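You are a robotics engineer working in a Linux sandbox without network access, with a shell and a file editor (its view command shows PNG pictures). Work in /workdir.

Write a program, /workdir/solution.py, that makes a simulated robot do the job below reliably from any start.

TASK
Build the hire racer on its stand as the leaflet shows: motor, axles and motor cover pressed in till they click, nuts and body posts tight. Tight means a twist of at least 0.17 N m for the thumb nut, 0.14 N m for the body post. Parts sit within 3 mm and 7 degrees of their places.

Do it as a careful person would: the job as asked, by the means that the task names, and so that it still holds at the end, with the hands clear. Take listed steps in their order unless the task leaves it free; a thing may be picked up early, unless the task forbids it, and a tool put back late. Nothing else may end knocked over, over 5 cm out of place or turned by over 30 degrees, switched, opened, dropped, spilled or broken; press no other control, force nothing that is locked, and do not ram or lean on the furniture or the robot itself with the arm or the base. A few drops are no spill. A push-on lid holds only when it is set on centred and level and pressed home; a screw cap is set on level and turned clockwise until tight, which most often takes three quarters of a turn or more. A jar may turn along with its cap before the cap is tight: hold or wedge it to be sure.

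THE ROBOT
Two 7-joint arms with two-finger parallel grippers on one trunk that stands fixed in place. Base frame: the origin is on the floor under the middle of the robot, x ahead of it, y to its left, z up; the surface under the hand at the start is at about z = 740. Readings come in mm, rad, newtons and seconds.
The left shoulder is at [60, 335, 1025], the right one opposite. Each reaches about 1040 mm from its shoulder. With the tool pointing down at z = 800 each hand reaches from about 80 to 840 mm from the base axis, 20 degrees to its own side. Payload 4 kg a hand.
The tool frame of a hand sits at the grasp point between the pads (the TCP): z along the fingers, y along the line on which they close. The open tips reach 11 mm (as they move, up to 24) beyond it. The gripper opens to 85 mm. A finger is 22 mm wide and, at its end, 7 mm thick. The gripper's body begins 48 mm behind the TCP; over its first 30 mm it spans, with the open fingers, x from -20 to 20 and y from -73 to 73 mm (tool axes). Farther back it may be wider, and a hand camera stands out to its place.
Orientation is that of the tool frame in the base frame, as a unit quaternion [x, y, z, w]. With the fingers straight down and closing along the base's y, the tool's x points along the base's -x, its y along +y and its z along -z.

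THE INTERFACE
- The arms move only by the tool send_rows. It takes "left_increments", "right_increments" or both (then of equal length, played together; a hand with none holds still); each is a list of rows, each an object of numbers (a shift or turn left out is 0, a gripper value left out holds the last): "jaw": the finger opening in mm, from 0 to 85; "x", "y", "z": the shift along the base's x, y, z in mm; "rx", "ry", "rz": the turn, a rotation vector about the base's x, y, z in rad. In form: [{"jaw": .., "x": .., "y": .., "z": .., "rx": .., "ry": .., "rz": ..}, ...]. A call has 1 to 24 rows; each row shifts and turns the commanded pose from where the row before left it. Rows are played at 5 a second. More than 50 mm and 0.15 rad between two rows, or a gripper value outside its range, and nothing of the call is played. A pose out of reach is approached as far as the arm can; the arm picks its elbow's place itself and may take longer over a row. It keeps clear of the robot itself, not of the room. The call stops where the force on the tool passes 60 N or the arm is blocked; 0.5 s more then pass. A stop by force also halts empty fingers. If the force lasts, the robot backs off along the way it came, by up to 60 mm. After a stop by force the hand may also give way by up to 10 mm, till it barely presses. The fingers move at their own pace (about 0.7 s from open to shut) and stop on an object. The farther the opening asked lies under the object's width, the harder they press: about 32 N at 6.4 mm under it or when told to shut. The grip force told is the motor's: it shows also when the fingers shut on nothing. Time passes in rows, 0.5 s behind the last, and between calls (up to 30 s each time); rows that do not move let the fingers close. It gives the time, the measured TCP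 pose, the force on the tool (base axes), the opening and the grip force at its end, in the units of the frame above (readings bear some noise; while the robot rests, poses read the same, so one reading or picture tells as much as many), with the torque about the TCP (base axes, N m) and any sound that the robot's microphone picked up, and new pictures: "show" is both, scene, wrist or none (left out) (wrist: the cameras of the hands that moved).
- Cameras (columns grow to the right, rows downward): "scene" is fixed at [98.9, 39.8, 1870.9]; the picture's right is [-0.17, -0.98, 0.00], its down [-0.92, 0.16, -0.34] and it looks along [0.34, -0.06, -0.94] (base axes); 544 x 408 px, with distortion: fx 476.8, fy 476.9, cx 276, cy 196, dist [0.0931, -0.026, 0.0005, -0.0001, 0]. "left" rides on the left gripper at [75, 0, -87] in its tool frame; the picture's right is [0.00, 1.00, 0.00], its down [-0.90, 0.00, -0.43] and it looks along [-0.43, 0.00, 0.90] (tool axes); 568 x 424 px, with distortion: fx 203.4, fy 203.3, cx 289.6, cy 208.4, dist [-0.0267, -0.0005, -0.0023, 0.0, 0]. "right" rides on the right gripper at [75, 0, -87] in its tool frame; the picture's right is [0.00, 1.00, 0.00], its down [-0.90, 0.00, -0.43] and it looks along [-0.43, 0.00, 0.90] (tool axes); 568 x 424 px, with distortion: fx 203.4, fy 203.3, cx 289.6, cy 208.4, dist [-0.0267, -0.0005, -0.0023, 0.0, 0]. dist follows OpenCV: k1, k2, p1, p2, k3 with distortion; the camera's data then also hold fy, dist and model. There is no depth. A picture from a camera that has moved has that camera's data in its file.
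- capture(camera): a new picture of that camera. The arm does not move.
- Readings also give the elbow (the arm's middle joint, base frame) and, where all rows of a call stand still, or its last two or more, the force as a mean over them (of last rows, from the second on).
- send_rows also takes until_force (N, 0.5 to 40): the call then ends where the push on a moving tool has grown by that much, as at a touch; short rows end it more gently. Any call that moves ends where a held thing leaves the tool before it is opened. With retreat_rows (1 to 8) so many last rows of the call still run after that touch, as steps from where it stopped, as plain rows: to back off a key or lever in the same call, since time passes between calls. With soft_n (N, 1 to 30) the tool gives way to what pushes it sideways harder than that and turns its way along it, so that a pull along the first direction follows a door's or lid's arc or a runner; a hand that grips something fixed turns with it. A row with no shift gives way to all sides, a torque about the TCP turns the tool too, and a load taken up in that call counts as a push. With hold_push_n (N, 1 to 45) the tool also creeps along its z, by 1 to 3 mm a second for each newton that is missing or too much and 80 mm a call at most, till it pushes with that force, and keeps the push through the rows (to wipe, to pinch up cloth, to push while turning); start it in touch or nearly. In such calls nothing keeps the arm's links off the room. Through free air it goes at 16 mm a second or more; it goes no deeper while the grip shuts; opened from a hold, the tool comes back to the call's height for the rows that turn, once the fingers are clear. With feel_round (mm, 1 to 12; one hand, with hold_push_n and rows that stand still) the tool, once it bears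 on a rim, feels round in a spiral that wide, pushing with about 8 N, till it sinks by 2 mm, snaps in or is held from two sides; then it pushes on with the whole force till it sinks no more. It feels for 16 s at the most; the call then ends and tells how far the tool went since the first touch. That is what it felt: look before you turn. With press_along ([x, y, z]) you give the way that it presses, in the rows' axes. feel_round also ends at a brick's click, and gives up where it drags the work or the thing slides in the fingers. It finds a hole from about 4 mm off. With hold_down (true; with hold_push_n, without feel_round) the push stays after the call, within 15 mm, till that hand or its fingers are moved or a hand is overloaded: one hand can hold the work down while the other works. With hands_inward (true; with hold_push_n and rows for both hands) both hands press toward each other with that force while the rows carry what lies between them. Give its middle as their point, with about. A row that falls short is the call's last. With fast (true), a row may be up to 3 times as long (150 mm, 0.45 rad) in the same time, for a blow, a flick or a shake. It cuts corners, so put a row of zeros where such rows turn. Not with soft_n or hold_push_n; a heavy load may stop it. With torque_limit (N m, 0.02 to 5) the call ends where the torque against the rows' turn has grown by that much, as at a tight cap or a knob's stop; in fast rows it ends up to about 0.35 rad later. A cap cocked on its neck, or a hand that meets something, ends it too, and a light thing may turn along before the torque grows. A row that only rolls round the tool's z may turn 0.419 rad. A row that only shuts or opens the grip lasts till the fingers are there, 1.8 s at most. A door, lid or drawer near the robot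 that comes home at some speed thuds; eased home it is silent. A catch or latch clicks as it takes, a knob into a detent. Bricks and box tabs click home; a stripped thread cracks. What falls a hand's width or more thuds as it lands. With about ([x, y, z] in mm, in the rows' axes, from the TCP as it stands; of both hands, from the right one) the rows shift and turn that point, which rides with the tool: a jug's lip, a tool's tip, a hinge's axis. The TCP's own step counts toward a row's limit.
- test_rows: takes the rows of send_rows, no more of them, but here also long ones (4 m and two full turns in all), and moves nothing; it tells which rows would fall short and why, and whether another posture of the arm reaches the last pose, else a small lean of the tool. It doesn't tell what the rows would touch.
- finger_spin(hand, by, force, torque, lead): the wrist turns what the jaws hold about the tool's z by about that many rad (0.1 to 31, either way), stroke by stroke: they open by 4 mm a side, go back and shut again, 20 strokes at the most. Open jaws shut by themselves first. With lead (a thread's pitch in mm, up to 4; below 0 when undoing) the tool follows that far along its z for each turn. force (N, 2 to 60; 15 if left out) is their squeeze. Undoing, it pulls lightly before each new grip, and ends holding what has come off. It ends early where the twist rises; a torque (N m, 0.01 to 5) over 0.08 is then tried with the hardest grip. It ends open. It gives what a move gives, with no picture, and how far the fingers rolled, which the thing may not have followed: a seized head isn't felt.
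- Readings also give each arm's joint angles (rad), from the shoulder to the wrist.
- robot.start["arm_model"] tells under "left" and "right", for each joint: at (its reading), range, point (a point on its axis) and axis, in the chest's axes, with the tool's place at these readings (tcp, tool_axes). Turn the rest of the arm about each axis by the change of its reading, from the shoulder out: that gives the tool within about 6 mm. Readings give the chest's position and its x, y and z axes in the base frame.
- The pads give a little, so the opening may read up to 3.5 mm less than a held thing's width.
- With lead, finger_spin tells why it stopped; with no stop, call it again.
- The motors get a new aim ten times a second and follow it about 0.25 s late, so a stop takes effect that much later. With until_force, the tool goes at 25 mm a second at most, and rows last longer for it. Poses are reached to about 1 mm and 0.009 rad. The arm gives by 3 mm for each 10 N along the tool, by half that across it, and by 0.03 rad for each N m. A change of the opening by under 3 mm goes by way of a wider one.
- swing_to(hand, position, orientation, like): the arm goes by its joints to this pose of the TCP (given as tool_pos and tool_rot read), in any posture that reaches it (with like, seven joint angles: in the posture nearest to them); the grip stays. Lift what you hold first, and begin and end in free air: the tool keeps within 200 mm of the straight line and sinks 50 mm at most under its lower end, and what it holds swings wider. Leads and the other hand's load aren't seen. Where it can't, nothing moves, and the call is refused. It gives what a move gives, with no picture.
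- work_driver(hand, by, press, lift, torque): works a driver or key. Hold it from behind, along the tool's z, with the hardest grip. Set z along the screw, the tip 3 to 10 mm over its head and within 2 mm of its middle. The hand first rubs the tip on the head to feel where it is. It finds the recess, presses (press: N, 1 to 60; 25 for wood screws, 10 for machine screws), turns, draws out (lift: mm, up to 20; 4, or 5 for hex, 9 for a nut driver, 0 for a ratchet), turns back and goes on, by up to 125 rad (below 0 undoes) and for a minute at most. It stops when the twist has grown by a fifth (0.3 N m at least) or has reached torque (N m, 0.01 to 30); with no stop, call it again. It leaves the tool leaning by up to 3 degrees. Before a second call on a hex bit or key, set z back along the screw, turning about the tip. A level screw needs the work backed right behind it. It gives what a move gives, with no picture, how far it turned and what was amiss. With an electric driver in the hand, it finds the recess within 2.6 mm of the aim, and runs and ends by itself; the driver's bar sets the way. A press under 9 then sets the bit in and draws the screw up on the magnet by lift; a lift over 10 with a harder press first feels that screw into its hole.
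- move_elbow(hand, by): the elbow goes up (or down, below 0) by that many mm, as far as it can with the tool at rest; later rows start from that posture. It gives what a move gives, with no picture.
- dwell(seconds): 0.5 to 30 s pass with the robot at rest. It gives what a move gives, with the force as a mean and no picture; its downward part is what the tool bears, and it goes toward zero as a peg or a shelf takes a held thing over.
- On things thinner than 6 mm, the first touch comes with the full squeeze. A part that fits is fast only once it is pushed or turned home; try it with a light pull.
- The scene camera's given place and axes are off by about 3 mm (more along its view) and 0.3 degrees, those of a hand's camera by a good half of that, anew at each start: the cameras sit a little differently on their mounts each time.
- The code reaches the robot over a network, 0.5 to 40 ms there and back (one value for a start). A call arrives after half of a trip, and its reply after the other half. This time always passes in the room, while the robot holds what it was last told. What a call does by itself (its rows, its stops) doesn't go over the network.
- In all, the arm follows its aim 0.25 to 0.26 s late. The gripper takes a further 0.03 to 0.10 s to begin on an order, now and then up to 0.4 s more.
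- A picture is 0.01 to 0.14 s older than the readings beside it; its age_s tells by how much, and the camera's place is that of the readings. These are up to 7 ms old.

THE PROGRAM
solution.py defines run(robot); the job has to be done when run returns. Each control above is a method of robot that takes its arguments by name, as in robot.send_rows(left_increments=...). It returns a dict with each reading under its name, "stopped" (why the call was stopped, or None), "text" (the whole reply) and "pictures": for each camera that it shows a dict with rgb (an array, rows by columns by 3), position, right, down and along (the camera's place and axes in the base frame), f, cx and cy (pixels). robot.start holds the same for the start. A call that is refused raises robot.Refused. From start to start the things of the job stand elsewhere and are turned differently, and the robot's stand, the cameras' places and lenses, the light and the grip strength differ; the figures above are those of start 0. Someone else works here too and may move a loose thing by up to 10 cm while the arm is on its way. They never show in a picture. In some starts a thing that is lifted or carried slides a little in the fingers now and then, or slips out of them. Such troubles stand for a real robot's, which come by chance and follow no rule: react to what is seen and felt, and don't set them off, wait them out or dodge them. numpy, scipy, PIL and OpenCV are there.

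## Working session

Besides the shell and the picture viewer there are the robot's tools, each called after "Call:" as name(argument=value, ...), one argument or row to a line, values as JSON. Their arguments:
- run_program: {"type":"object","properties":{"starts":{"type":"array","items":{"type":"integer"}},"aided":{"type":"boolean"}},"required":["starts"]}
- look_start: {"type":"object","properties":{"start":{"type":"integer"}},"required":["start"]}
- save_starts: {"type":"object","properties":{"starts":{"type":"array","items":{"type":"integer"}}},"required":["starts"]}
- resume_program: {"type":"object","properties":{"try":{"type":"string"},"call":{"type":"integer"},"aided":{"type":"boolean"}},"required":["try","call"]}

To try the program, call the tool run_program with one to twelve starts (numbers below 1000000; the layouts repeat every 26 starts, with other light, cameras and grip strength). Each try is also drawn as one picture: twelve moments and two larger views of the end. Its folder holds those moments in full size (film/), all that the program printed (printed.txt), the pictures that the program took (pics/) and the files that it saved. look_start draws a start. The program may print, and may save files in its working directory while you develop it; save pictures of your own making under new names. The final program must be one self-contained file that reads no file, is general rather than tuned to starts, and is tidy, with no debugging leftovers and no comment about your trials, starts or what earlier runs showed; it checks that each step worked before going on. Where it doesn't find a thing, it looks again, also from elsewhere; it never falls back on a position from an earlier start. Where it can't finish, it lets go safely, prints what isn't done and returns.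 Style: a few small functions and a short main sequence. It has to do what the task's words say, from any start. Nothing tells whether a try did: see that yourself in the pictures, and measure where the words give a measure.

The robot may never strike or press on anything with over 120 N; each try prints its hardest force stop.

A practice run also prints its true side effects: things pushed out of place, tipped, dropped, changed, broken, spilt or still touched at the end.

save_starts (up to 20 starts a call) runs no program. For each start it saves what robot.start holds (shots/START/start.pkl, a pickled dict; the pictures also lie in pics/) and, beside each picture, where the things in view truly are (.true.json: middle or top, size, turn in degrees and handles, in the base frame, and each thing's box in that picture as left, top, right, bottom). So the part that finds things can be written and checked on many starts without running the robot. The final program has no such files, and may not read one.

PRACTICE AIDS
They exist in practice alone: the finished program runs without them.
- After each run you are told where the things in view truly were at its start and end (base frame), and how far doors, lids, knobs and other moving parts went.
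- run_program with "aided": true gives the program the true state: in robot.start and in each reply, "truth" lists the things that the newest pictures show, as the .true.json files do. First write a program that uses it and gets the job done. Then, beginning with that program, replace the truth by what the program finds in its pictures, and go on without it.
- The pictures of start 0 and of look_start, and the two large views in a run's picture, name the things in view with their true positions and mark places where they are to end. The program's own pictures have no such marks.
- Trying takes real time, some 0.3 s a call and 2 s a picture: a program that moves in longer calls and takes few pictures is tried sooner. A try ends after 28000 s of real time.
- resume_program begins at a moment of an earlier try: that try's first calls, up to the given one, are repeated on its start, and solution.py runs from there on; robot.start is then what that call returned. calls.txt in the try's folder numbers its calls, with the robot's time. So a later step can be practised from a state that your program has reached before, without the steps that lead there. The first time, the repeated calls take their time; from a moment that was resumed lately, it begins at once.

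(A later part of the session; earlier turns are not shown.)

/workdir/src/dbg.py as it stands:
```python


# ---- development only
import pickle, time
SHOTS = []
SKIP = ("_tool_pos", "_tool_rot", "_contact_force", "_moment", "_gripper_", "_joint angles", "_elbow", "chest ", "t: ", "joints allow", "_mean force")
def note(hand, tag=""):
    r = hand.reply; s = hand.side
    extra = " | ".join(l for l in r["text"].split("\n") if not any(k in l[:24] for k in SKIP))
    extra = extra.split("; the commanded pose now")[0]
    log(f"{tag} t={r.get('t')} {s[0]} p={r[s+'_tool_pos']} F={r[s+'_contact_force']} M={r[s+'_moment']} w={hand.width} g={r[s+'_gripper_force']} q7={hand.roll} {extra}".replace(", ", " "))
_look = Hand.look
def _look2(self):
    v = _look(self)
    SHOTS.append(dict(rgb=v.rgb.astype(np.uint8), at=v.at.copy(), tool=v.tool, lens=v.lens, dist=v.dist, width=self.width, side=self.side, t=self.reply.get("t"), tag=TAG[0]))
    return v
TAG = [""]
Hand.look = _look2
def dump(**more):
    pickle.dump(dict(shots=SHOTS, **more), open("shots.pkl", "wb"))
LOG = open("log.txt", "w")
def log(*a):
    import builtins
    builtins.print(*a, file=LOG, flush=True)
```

```bash
cd /workdir && ls && wc -l src/* && cat build.sh && cat src/10_geometry.py
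```

```text
ba.py
build.sh
chassis.pkl
dev.py
exp.py
exp0.py
exp1.py
explib.py
fitc.py
fitp.py
inhand.py
lib0.py
log.txt
mont.py
pics
runs
shots
solution.py
src
start0
t.py
t2.py
t3.py
truth.py
v
  184 src/10_geometry.py
  165 src/20_vision.py
  134 src/25_kit.py
  176 src/30_search.py
  117 src/40_hand.py
  156 src/50_bench.py
  247 src/60_grasp.py
  150 src/70_build.py
   79 src/90_main.py
   24 src/dbg.py
 1432 total
#!/bin/bash
# build.sh exp.py : experiment;  build.sh dev : main with logging;  build.sh : final
cd /workdir
if [ -z "$1" ]; then cat src/[0-9]*.py > solution.py
elif [ "$1" = dev ]; then cat src/[0-9]*.py src/dbg.py src/dbg_run.py > solution.py
else cat src/[0-8]*.py src/dbg.py $1 > solution.py; fi
python3 -c "import ast;ast.parse(open('solution.py').read())" && python3 solution.py; date
import copy
import functools
import itertools
from collections import namedtuple

import cv2
import numpy as np
from scipy.spatial.transform import Rotation

TABLE = 740.0
EX, EY, UP = np.eye(3)
ROUND, HALF, WHOLE = np.pi / 12, np.pi, 2 * np.pi


# ---------------------------------------------------------------- poses (4 x 4, mm)

def unit(v):
    v = np.asarray(v, float)
    return v / np.linalg.norm(v, axis=-1, keepdims=True)


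def pose(position=(0, 0, 0), turn=(0, 0, 0)):
    """A pose from a position and a rotation vector or matrix."""
    out = np.eye(4)
    turn = np.asarray(turn, float)
    out[:3, :3] = turn if turn.ndim == 2 else Rotation.from_rotvec(turn).as_matrix()
    out[:3, 3] = position
    return out


def level(x, y, z, yaw=0.0):
    return pose((x, y, z), UP * yaw)


def shifted(at, by):
    return pose(by) @ at


def spun(at, angle):
    """The pose turned about the upright through its origin."""
    return pose(at[:3, 3], level(0, 0, 0, angle)[:3, :3] @ at[:3, :3])


def apply(at, points):
    return np.asarray(points, float) @ at[:3, :3].T + at[:3, 3]


def inverse(at):
    return pose(-at[:3, :3].T @ at[:3, 3], at[:3, :3].T)


def gap(a, b):
    """The shift and the turn, in base axes, that lead from pose a to pose b."""
    return b[:3, 3] - a[:3, 3], Rotation.from_matrix(b[:3, :3] @ a[:3, :3].T).as_rotvec()


def apart(a, b):
    """How far two poses are apart in mm, with 0.01 rad taken for 1 mm."""
    shift, turn = gap(a, b)
    return max(np.linalg.norm(shift), 100 * np.linalg.norm(turn))


def yaw_of(at):
    return np.arctan2(at[1, 0] - at[0, 1], at[0, 0] + at[1, 1])


def wrap(angle, period=2 * np.pi):
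    return (angle + period / 2) % period - period / 2


# ---------------------------------------------------------------- shapes

class Solid:
    """A convex body between two rings of corners; colour is relative to the table's."""

    def __init__(self, low, high, colour):
        self.low, self.high, self.colour = low, high, np.array(colour, float)
        n = len(low)
        i = np.arange(n)
        j = (i + 1) % n
        axis = np.cross(low[1] - low[0], low[2] - low[1])
        normals = unit(np.vstack([np.cross(low[j] - low, high - low), axis, axis]))
        on_face = np.vstack([low, low[0], high[0]])
        corners = np.vstack([low, high])
        self.middle = corners.mean(0)
        self.radius = np.linalg.norm(corners - self.middle, axis=1).max()
        self.corners = corners
        self.normals = normals * np.sign(((on_face - self.middle) * normals).sum(1))[:, None]
        self.offsets = (self.normals * on_face).sum(1)
        self.ends = np.stack([np.vstack([low, low, high]), np.vstack([high, low[j], high[j]])], 1)
        self.faces = self.normals[np.c_[np.r_[i, i, i], np.r_[(i - 1) % n, [n] * n, [n + 1] * n]]]

    def moved(self, at):
        return Solid(apply(at, self.low), apply(at, self.high), self.colour)


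def prism(outline, z0, z1, colour):
    outline = np.array(outline, float)
    return Solid(*(np.c_[outline, np.full(len(outline), z)] for z in (z0, z1)), colour)


def block(x, y, dx, dy, z0, z1, colour):
    return prism((x, y) + np.array([(-dx, -dy), (dx, -dy), (dx, dy), (-dx, dy)]) / 2, z0, z1, colour)


def rod(x, y, diameter, z0, z1, colour):
    angles = np.linspace(0, 2 * np.pi, 24 if diameter > 15 else 12, endpoint=False)
    radius = diameter / 2 * (1 + angles[1] ** 2 / 12)
    return prism((x, y) + radius * np.c_[np.cos(angles), np.sin(angles)], z0, z1, colour)


def roller(diameter, y0, y1, colour):
    """A cylinder round the y axis."""
    return rod(0, 0, diameter, y0, y1, colour).moved(pose(turn=-EX * np.pi / 2))


class Shape:
    """A rigid set of solids, with points spread along their edges; marks are where a picture shows those points."""

    def __init__(self, solids, spacing=1.5):
        self.solids = solids
        ends = np.vstack([s.ends for s in solids])
        counts = np.maximum(1, np.round(np.linalg.norm(ends[:, 1] - ends[:, 0], axis=1) / spacing)).astype(int)
        edge = np.repeat(np.arange(len(ends)), counts)
        start, end = ends[edge, 0], ends[edge, 1]
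        self.points = self.marks = start + (end - start) * np.concatenate([(np.arange(n) + 0.5) / n for n in counts])[:, None]
        self.tangents = unit(end - start)
        self.faces = np.vstack([s.faces for s in solids])[edge]
        self.corners = np.vstack([s.corners for s in solids])
        self.low, self.high = self.corners.min(0), self.corners.max(0)
        self.middle, self.radius = (self.low + self.high) / 2, np.linalg.norm(self.high - self.low) / 2
        self.normals, self.offsets = np.vstack([s.normals for s in solids]), np.concatenate([s.offsets for s in solids])
        self.firsts = np.cumsum([0] + [len(s.offsets) for s in solids[:-1]])
        self.probes = np.vstack([self.corners, self.points[::max(1, int(4 / spacing))]])

    def distance(self, points, most):
        """About how near the nearest of the points comes (below zero: inside), up to most."""
        points = points[((points > self.low - max(most, 0)) & (points < self.high + max(most, 0))).all(1)]
        if not len(points):
            return most
        return min(most, np.maximum.reduceat(points @ self.normals.T - self.offsets, self.firsts, axis=1).min())


def clearance(bodies, scene, most=15.0):
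    """The least gap between two lists of (shape, pose), up to most."""
    for (a, at_a), (b, at_b) in itertools.product(bodies, scene):
        between = inverse(at_b) @ at_a
        corners = apply(between, a.corners)
        if (corners.min(0) < b.high + max(most, 0)).all() and (corners.max(0) > b.low - max(most, 0)).all():
            most = a.distance(apply(inverse(between), b.probes), b.distance(apply(between, a.probes), most))
    return most


def lowest(bodies):
    return min(apply(at, shape.corners)[:, 2].min() for shape, at in bodies)


def moved(at, bodies):
    return [(shape, at @ place) for shape, place in bodies]


def cast(scene, origin, rays):
    """Follow unit rays into a list of (shape, pose): distance, shaded colour and index of what each meets."""
    distance = np.full(len(rays), np.inf)
    colour = np.ones((len(rays), 3))
    met = np.full(len(rays), -1)
    for index, (shape, at) in enumerate(scene):
        start, local = apply(inverse(at), origin), rays @ at[:3, :3]
        to = shape.middle - start
        for solid in shape.solids if (to @ to - (local @ to) ** 2 < shape.radius ** 2).any() else ():
            to = solid.middle - start
            near = np.flatnonzero(to @ to - (local @ to) ** 2 < solid.radius ** 2)
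            if not len(near):
                continue
            slope = local[near] @ solid.normals.T
            t = (solid.offsets - solid.normals @ start) / np.where(slope == 0, 1e-12, slope)
            entries = np.where(slope < 0, t, -np.inf)
            entry, leave = entries.max(1), np.where(slope >= 0, t, np.inf).min(1)
            hit = (entry < leave) & (entry > 0) & (entry < distance[near])
            upward = solid.normals[entries[hit].argmax(1)] @ at[2, :3]
            near = near[hit]
            distance[near], met[near] = entry[hit], index
            colour[near] = solid.colour * (0.75 + 0.25 * upward)[:, None]
    return distance, colour, met
```

```bash
cd /workdir && cat src/20_vision.py src/25_kit.py
```

```text
# ---------------------------------------------------------------- pictures

MOUNT = pose((75, 0, -87), np.array([(0, 1, 0), (-0.9026, 0, -0.4305), (-0.4305, 0, 0.9026)]).T)


def tone(colour):
    """Brightness and two colour differences, on a log scale."""
    return np.float32(np.log(np.asarray(colour) + 0.1) @ np.array([(1 / 3,) * 3, (0.707, 0, -0.707), (-0.408, 0.816, -0.408)]).T)


def likeness(tones, colour):
    """From 0 to 1, with more allowance for shade than for glare."""
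    wanted = tone(colour)
    off = tones - wanted
    spread = 0.04 + 0.3 * float(np.hypot(*wanted[1:]))
    return np.exp(-0.5 * (np.maximum(off[..., 0] / 0.3, off[..., 0] / -0.45) ** 2 + (off[..., 1:] ** 2).sum(-1) / spread ** 2))


class View:
    """A picture with its camera's pose; cover lists the (shape, pose) of the fingers in it."""

    def __init__(self, picture, tool, mount, cover):
        self.rgb = np.asarray(picture["rgb"], np.float32)
        self.tool, self.at, self.cover = tool, tool @ mount, cover
        self.lens = np.array([(picture["f"], 0, picture["cx"]), (0, picture["fy"], picture["cy"]), (0, 0, 1)])
        self.dist = np.array(picture["dist"], float)
        brightness = self.rgb.sum(2)
        self.tones = tone(self.rgb / np.median(self.rgb[brightness >= np.percentile(brightness, 80)], 0))

    def covered(self, scene):
        """Which pixels show these (shape, pose)."""
        height, width = self.rgb.shape[:2]
        pixels = np.stack(np.meshgrid(np.arange(0.5, width, 2), np.arange(0.5, height, 2)), -1)
        met = cast(scene, self.at[:3, 3], self.rays(pixels))[2].reshape(pixels.shape[:2])
        return cv2.dilate(cv2.resize(np.uint8(met >= 0), (width, height)), np.ones((3, 3))) > 0

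    def project(self, points, at=None):
        local = apply(inverse(self.at if at is None else at), points)
        x, y = np.clip(local[:, :2] / np.maximum(local[:, 2:], 1e-3), -2.2, 2.2).T
        k1, k2, p1, p2 = self.dist[:4]
        r2 = x * x + y * y
        radial = 1 + k1 * r2 + k2 * r2 * r2
        bent = np.c_[x * radial + 2 * p1 * x * y + p2 * (r2 + 2 * x * x),
                     y * radial + 2 * p2 * x * y + p1 * (r2 + 2 * y * y)]
        return bent * np.diag(self.lens)[:2] + self.lens[:2, 2]

    def rays(self, pixels):
        flat = cv2.undistortPoints(np.asarray(pixels, float).reshape(-1, 1, 2), self.lens, self.dist)[:, 0]
        return unit(np.c_[flat, np.ones(len(flat))]) @ self.at[:3, :3].T

    def holds(self, pixels, margin=2):
        height, width = self.rgb.shape[:2]
        return ((pixels > margin) & (pixels < (width - 1 - margin, height - 1 - margin))).all(-1)

    def sample(self, pixels):
        pixels = pixels.astype(np.float32)
        return cv2.remap(self.rgb, pixels[..., 0], pixels[..., 1], cv2.INTER_CUBIC, borderMode=cv2.BORDER_REPLICATE)


# ---------------------------------------------------------------- fitting shapes to edges

def visible_edges(view, shape, at, others):
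    """The shape's edge points that show: indices, pixels, normals, and the colour step across each."""
    eye = view.at[:3, 3]
    facing = ((apply(inverse(at), eye) - shape.points)[:, None] * shape.faces).sum(2) > 0
    sharp = (shape.faces[:, 0] * shape.faces[:, 1]).sum(1) < 0.7
    index = np.flatnonzero(((facing[:, 0] != facing[:, 1]) | (facing.all(1) & sharp)) & np.isfinite(shape.marks[:, 0]))
    index = index[view.holds(view.project(apply(at, shape.points[index])), 4)]
    if not len(index):
        return index, np.zeros((0, 2)), np.zeros((0, 2)), np.zeros((0, 3))
    points = apply(at, shape.points[index])
    pixels = view.project(points)
    along = view.project(points + 0.2 * shape.tangents[index] @ at[:3, :3].T) - pixels
    normals = unit(along[:, ::-1] * (1, -1) + 1e-9)
    rays = view.rays(np.concatenate([pixels + side * normals for side in (-1.8, -0.3, 0.3, 1.8)]))
    distance, colour, met = cast([(shape, at), *others, *view.cover], eye, rays)
    distance, colour, met = distance.reshape(4, -1), colour.reshape(4, -1, 3), met.reshape(4, -1)
    range_ = np.linalg.norm(points - eye, axis=1)
    step = colour[2] - colour[1]
    size = np.linalg.norm(step, axis=1)
    plain = np.maximum(np.linalg.norm(colour[0] - colour[1], axis=1), np.linalg.norm(colour[3] - colour[2], axis=1))
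    keep = ((distance[1:3].min(0) > range_ - 2.5) & (met[1:3] == 0).any(0) & (size > 0.08) & (plain < 0.5 * size)
            & (np.linalg.norm(along, axis=1) * range_ > 12) & (met <= len(others)).all(0))
    return index[keep], view.project(apply(at, shape.marks[index[keep]])), normals[keep], step[keep]


def match_edges(view, shape, at, others, reach):
    """Seek each visible edge point across its edge: indices, pixels found, normals and strengths (0 to 1)."""
    index, pixels, normals, step = visible_edges(view, shape, at, others)
    if not len(index):
        return index, pixels, normals, np.zeros(0)
    offsets = np.arange(-reach - 1.5, reach + 1.51, 0.5)
    line = pixels[:, None] + offsets[:, None] * normals[:, None]
    along = normals[:, None, ::-1] * (1, -1)
    profile = sum(view.sample(line + side * along) for side in (-1, 0, 1)) / 3
    light = np.maximum(profile, 0) ** 2.2
    contrast, slope = (((p[:, 4:] - p[:, :-4]) * unit(step)[:, None]).sum(2) for p in (profile, light))
    contrast, offsets = contrast / (profile.max((1, 2))[:, None] + 25), offsets[2:-2]
    peak = (slope[:, 1:-1] >= slope[:, :-2]) & (slope[:, 1:-1] > slope[:, 2:])
    best = (contrast[:, 1:-1] * peak * np.exp(-0.5 * (offsets[1:-1] / reach) ** 2)).argmax(1) + 1
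    row = np.arange(len(index))
    before, top, after = (slope[row, best + k] for k in (-1, 0, 1))
    found = offsets[best] + 0.25 * np.clip((after - before) / np.maximum(2 * top - before - after, 1e-6), -2, 2)
    strength = np.clip((contrast[row, best] - 0.03) / 0.12, 0, 1) * peak[row, best - 1]
    return index, pixels + found[:, None] * normals, normals, strength


def solve(residuals, so_far, scale):
    """The robust least-squares step for a nearly linear problem whose unknowns have unit priors."""
    step, prior = np.zeros(len(so_far)), np.eye(len(so_far))
    start = residuals(step)
    slopes = np.array([(residuals(axis * 1e-3) - start) / 1e-3 for axis in prior]).T
    for width in scale * np.array([3, 2, 1.4, 1, 1, 1]):
        weighted = slopes / (1 + ((start + slopes @ step) / width) ** 2)[:, None]
        step = -np.linalg.solve(weighted.T @ slopes + prior, weighted.T @ start + so_far)
    return step


def fit(views, shape, at, slack, others=(), reaches=(5, 3, 2, 1.5), pivot=np.eye(4), mount_slack=(0,) * 6):
    """Move a shape till its edges lie on the pictures'; return its pose and the share of edges borne out.

    slack is how far it may go along and round the axes of pivot, mount_slack the same for the views' camera.
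    """
    slack = np.r_[slack, mount_slack]
    free = np.flatnonzero(slack)
    so_far, share = np.zeros(len(free)), 0.0

    def changes(step):
        twist = np.zeros(12)
        twist[free] = step * slack[free]
        return pivot @ pose(twist[:3], twist[3:6]) @ inverse(pivot), pose(twist[6:9], twist[9:])

    for reach in reaches:
        matches = [match_edges(view, shape, at, others, reach) for view in views]
        strength = np.concatenate([np.zeros(0)] + [match[3] for match in matches])
        if (strength > 0.3).sum() < 8:
            return at, 0.0

        def residuals(step):
            move, adjust = changes(step)
            return np.concatenate([
                ((view.project(apply(at @ move, shape.marks[index]), view.at @ adjust) - pixels) * normals).sum(1)
                for view, (index, pixels, normals, _) in zip(views, matches)]) * strength

        step = solve(residuals, so_far, reach / 5)
        share = np.mean((strength > 0.3) & (np.abs(residuals(step)) < 0.9 * strength))
        move, adjust = changes(step)
        at, so_far = at @ move, so_far + step
        for view in views:
            view.at = view.at @ adjust
    return at, share


def as_seen(view, shape, at, others):
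    """A copy of the shape with its marks where this picture shows its edges."""
    index, pixels, _, strength = match_edges(view, shape, at, others, 2.5)
    index, pixels, eye = index[strength > 0.3], pixels[strength > 0.3], view.at[:3, 3]
    seen = copy.copy(shape)
    seen.marks = np.full_like(shape.points, np.nan)
    if len(index):
        range_ = np.linalg.norm(apply(at, shape.points[index]) - eye, axis=1, keepdims=True)
        seen.marks[index] = apply(inverse(at), eye + view.rays(pixels) * range_)
    return seen


# ---------------------------------------------------------------- the kit (car axes: x forward, y left, z up)

CARBON, WOOD, BLUE = (0.33, 0.33, 0.36), (0.95, 0.78, 0.55), (0.18, 0.42, 0.90)
GREY, STEEL, WHITE = (0.62, 0.62, 0.64), (0.68, 0.69, 0.71), (1.10, 1.10, 1.10)
DARK, TYRE, BLACK = (0.26, 0.27, 0.29), (0.22, 0.23, 0.25), (0.12, 0.12, 0.12)
SLATE, PALE, BRASS = (0.38, 0.39, 0.42), (0.80, 0.80, 0.80), (0.75, 0.58, 0.22)
RED, ORANGE, YELLOW = (0.95, 0.28, 0.22), (1.05, 0.51, 0.22), (0.95, 0.79, 0.30)
GREEN, TEAL, PURPLE = (0.42, 0.74, 0.30), (0.28, 0.62, 0.64), (0.48, 0.34, 0.66)
DECK, PLANK = 33.0, 8.0
SIDES = (1, -1)


def mirrored(half):
    return half + [(x, -y) for x, y in half[::-1]]


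def rounded(dx, dy):
    return mirrored([(-dx / 2, dy / 2 - 2), (2 - dx / 2, dy / 2), (dx / 2 - 2, dy / 2), (dx / 2, dy / 2 - 2)])


def hole(x, y, diameter, z, colour):
    return rod(x, y, diameter, z, z + 0.02, colour)


def casing(dx, dy, height, colour):
    """A box that narrows to its foot."""
    foot, body = block(0, 0, dx - 3, dy - 3, 0, height, colour), block(0, 0, dx, dy, 5, height - 0.7, colour)
    return [Solid(foot.low, body.low, colour), body]


def chassis_solids():
    plates = ([(-165, 31), (-90, 31)], [(-90, 31), (-74, 66), (-26, 66), (-16, 56)], [(-16, 56), (81, 56), (92, 35)],
              [(92, 35), (126, 35)], [(126, 35), (134, 49), (165, 41)])
    solids = [prism(mirrored(half), DECK - 3, DECK, CARBON) for half in plates]
    solids += [block(-110, 0, 20, 44, DECK, DECK + 0.6, GREY),
               rod(60, -43, 13, DECK, 50.5, GREY), hole(60, -43, 5.7, 50.5, BLACK)]
    for s in SIDES:
        walls = [(-163, -154.5, 71.5), (-154.5, -139.5, 46.3)]
        walls += [(-139.5, -92, 71.5)] if s > 0 else [(-139.5, -113.7, 71.5), (-113.7, -106.3, 47.7), (-106.3, -92, 71.5)]
        solids += [block((a + b) / 2, s * 29.1, b - a, 3.9, DECK, top, BLUE) for a, b, top in walls]
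        solids += [block(-110 + t * 20.4, s * 19, 2.5, 10, DECK, 53.6, GREY) for t in SIDES]
        solids += [rod(-127, s * 29.2, 4, 71.5, 77.7, STEEL), rod(148, s * 30, 6, DECK, 62.5, STEEL),
                   rod(-50, s * 59.5, 8.4, DECK, 56, BLUE), rod(-50, s * 59.5, 5, 56, 74, STEEL),
                   rod(108, s * 24, 10.6, DECK, 45, BLUE), rod(108, s * 24, 5, 45, 59.8, STEEL)]
    for x, y, dx, dy, arm in ((-50, 0, 48, 97, 7), (16, 29, 37, 33, 7), (16, -31, 35, 25, 6.5),
                              (62, 43, 22, 17, 4.5), (72, 0, 21, 41, 6.5)):
        for s, t in itertools.product(SIDES, SIDES):
            solids += [block(x + s * (dx + 3) / 2, y + t * (dy - arm) / 2, 3, arm, DECK, 40.3, GREY),
                       block(x + s * (dx - arm) / 2, y + t * (dy + 3) / 2, arm, 3, DECK, 40.3, GREY)]
    return solids


def wheels(diameter, inner, outer):
    return [solid for s in SIDES for solid in (roller(diameter, s * inner, s * outer, TYRE),
                                               roller(40, s * (inner - 0.02), s * (outer + 0.02), (0.45, 0.45, 0.44)))]


CHASSIS = Shape(chassis_solids(), 2.0)
STAND = Shape([block(0, 0, 356, 86, 0, PLANK, WOOD)] + [block(32, s * 60.5, 88, 8, 0, DECK + 0.5, WOOD) for s in SIDES]
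              + [block(s * 169.5, 0, 8, 48, PLANK, DECK - 0.5, WOOD) for s in SIDES], 2.0)
LEAN = np.radians(28)
LEAFLET = Shape([Solid(*(np.array([(0, y, 0), (305 * np.sin(LEAN), y, 305 * np.cos(LEAN)), (170, y, 0)])
                         for y in (-212, 212)), WHITE)], 4.0)

# period: the turn after which a part is the same; pinches: (yaw of the closing line, width, point between the pads)
Part = namedtuple("Part", "name shape period pinches clicks")
ALONG, ACROSS = np.pi / 2, 0.0


def part(name, period, solids, pinches=(), clicks=False):
    return Part(name, Shape(solids), period, pinches, clicks)


JIG = part("chassis on its stand", WHOLE, STAND.solids + CHASSIS.solids)
RACK = part("rack", WHOLE, [block(0, 0, 178, 48, 0, PLANK, WOOD), rod(-78, 0, 13, PLANK, 26, (0.7, 0.56, 0.38))])
BATTERY = part("battery", HALF, casing(47, 96, 25, (0.45, 0.48, 0.52)), [(ALONG, 47, (0, y, 15)) for y in (0, 15, -15)])
MOTOR = part("motor", WHOLE,
             [roller(35.5, s * 16.3, s * 26, (0.18, 0.19, 0.24)) for s in SIDES]
             + [roller(35.4, -16.3, 16.3, STEEL), roller(4, -37.5, -26, GREY), roller(19, -44.5, -37.5, BRASS)],
             [(ALONG, 35.5, (0, y, -3)) for y in (-3, -12, 6)], clicks=True)
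REAR_AXLE = part("rear axle", WHOLE,
                 wheels(55, 55.2, 98.5) + [roller(12, -13.8, 13.8, BLUE), roller(5.6, -55, 55, TYRE), roller(52.6, -44, -38, PALE)]
                 + [roller(12.5, s * 26.4, s * 31.8, STEEL) for s in SIDES] + [roller(16.5, s * 31.8, s * 34.6, BLUE) for s in SIDES],
                 [(ALONG, 12, (0, 0, -2))], clicks=True)
COVER = part("motor cover", HALF,
             [prism(rounded(62, 71), 0, 3, BLUE), block(0, 0, 26, 14, 3, 16, BLUE)] + [hole(0, s * 29.3, 4.6, 3, GREY) for s in SIDES],
             [(ACROSS, 16, (0, 0, 9.5)), (ALONG, 26, (0, 0, 9.5))], clicks=True)
RECEIVER = part("receiver", HALF, casing(34, 24, 16, TEAL), [(ALONG, 34, (0, 0, 13.5)), (ACROSS, 24, (0, 0, 10))])
CONTROLLER = part("speed controller", HALF, casing(36, 32, 20, (0.92, 0.36, 0.35)), [(ALONG, 36, (0, 0, 14)), (ACROSS, 32, (0, 0, 14))])
TRANSPONDER = part("transponder", HALF, casing(21, 16, 15, YELLOW), [(ACROSS, 16, (0, 0, 13.5)), (ALONG, 21, (0, 0, 9))])
SERVO = part("servo", WHOLE, casing(20, 40, 26, PURPLE) + [rod(0, -9, 18.6, 28, 32, WHITE)],
             [(ALONG, 20, (0, 0, 17)), (ACROSS, 40, (0, 0, 17))])
BRACE = part("battery brace", HALF,
             [prism(rounded(18, 136), 0, 4, SLATE), block(0, 0, 12, 46, 4, 14, SLATE)] + [hole(0, s * 59.6, 6, 4, GREY) for s in SIDES],
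             [(ALONG, 12, (0, y, 10)) for y in (0, 10, -10, 20, -20)] + [(ACROSS, 46, (0, 0, 10))])
NUT = part("thumb nut", ROUND, [rod(0, 0, 23.6, 3, 14, RED), rod(0, 0, 14, 0, 3, RED), hole(0, 0, 5.2, 14, (0.35, 0.05, 0.05))],
           [(0, 24, (0, 0, 9.5))])
FRONT_AXLE = part("front axle", HALF,
                  wheels(51, 70, 96.3) + [block(0, 0, 16, 132, -5.8, 5.8, (0.70, 0.72, 0.79))]
                  + [hole(0, s * 24, 5.6, 5.8, DARK) for s in SIDES],
                  [(ALONG, 16, (0, y, 0)) for y in (0, 15, -15)], clicks=True)
BUMPER = part("bumper", WHOLE,
              [prism(mirrored([(-18, 64), (6, 64), (17.3, 50), (23.5, 24)]), 0, 20, ORANGE)]
              + [hole(0, s * 30, 7, 20, (0.45, 0.14, 0.02)) for s in SIDES],
              [(ALONG, 41.5, (2.75, y, 13)) for y in (0, 15, -15)])
POST = part("body post", ROUND, [rod(0, 0, 19.4, 0, 18, DARK), rod(0, 0, 7, 18, 62, DARK), rod(0, 0, 18.8, 48, 50, DARK)],
            [(0, 19.4, (0, 0, z)) for z in (9.5, 14)])
AERIAL = part("aerial", ROUND, [rod(0, 0, 4.6, 0, 100, GREEN), rod(0, 0, 6, 100, 110, BLACK)], [(0, 4.6, (0, 0, 60))])

# the biggest things first, as they are sought in this order
KIT = (REAR_AXLE, FRONT_AXLE, BATTERY, BUMPER, COVER, MOTOR, BRACE, CONTROLLER, SERVO, RECEIVER, TRANSPONDER,
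       NUT, NUT, POST, POST, AERIAL)


def pad(width):
    """The place between the pads, 5 mm behind their tips, in the tool frame; the tips advance as the fingers close."""
    return pose((0, 0, np.sqrt(57.5 ** 2 - (width / 2 - 5.5) ** 2) - 38))


@functools.lru_cache(maxsize=None)
def gripper(width):
    """The hand with its camera and wrist, in the tool frame."""
    tip, y = pad(width)[2, 3] + 5, width / 2
    solids = [block(0, 0, 74, 84, -135, -62, BLACK), block(0, 0, 40, 60, -62, -48, BLACK),
              block(72, 0, 72, 56, -130, -74, BLACK), rod(0, 0, 96, -360, -135, BLACK)]
    for s in SIDES:
        finger = block(0, s * (y + 3.5), 22, 7, tip - 38, tip, BLACK)
        back = block(0, s * (y + 8), 15, 2, tip - 20, tip - 8, BLACK)
        heel = block(0, s * (y + 15), 27, 28, tip - 56, tip - 42, BLACK)
        knuckle = block(0, s * (32 + y / 5), 40, 62, -95, -78, BLACK)
        solids += [finger, Solid(heel.high, back.high, BLACK), heel, Solid(knuckle.high, heel.low, BLACK)]
    return Shape(solids, 4.0)
```

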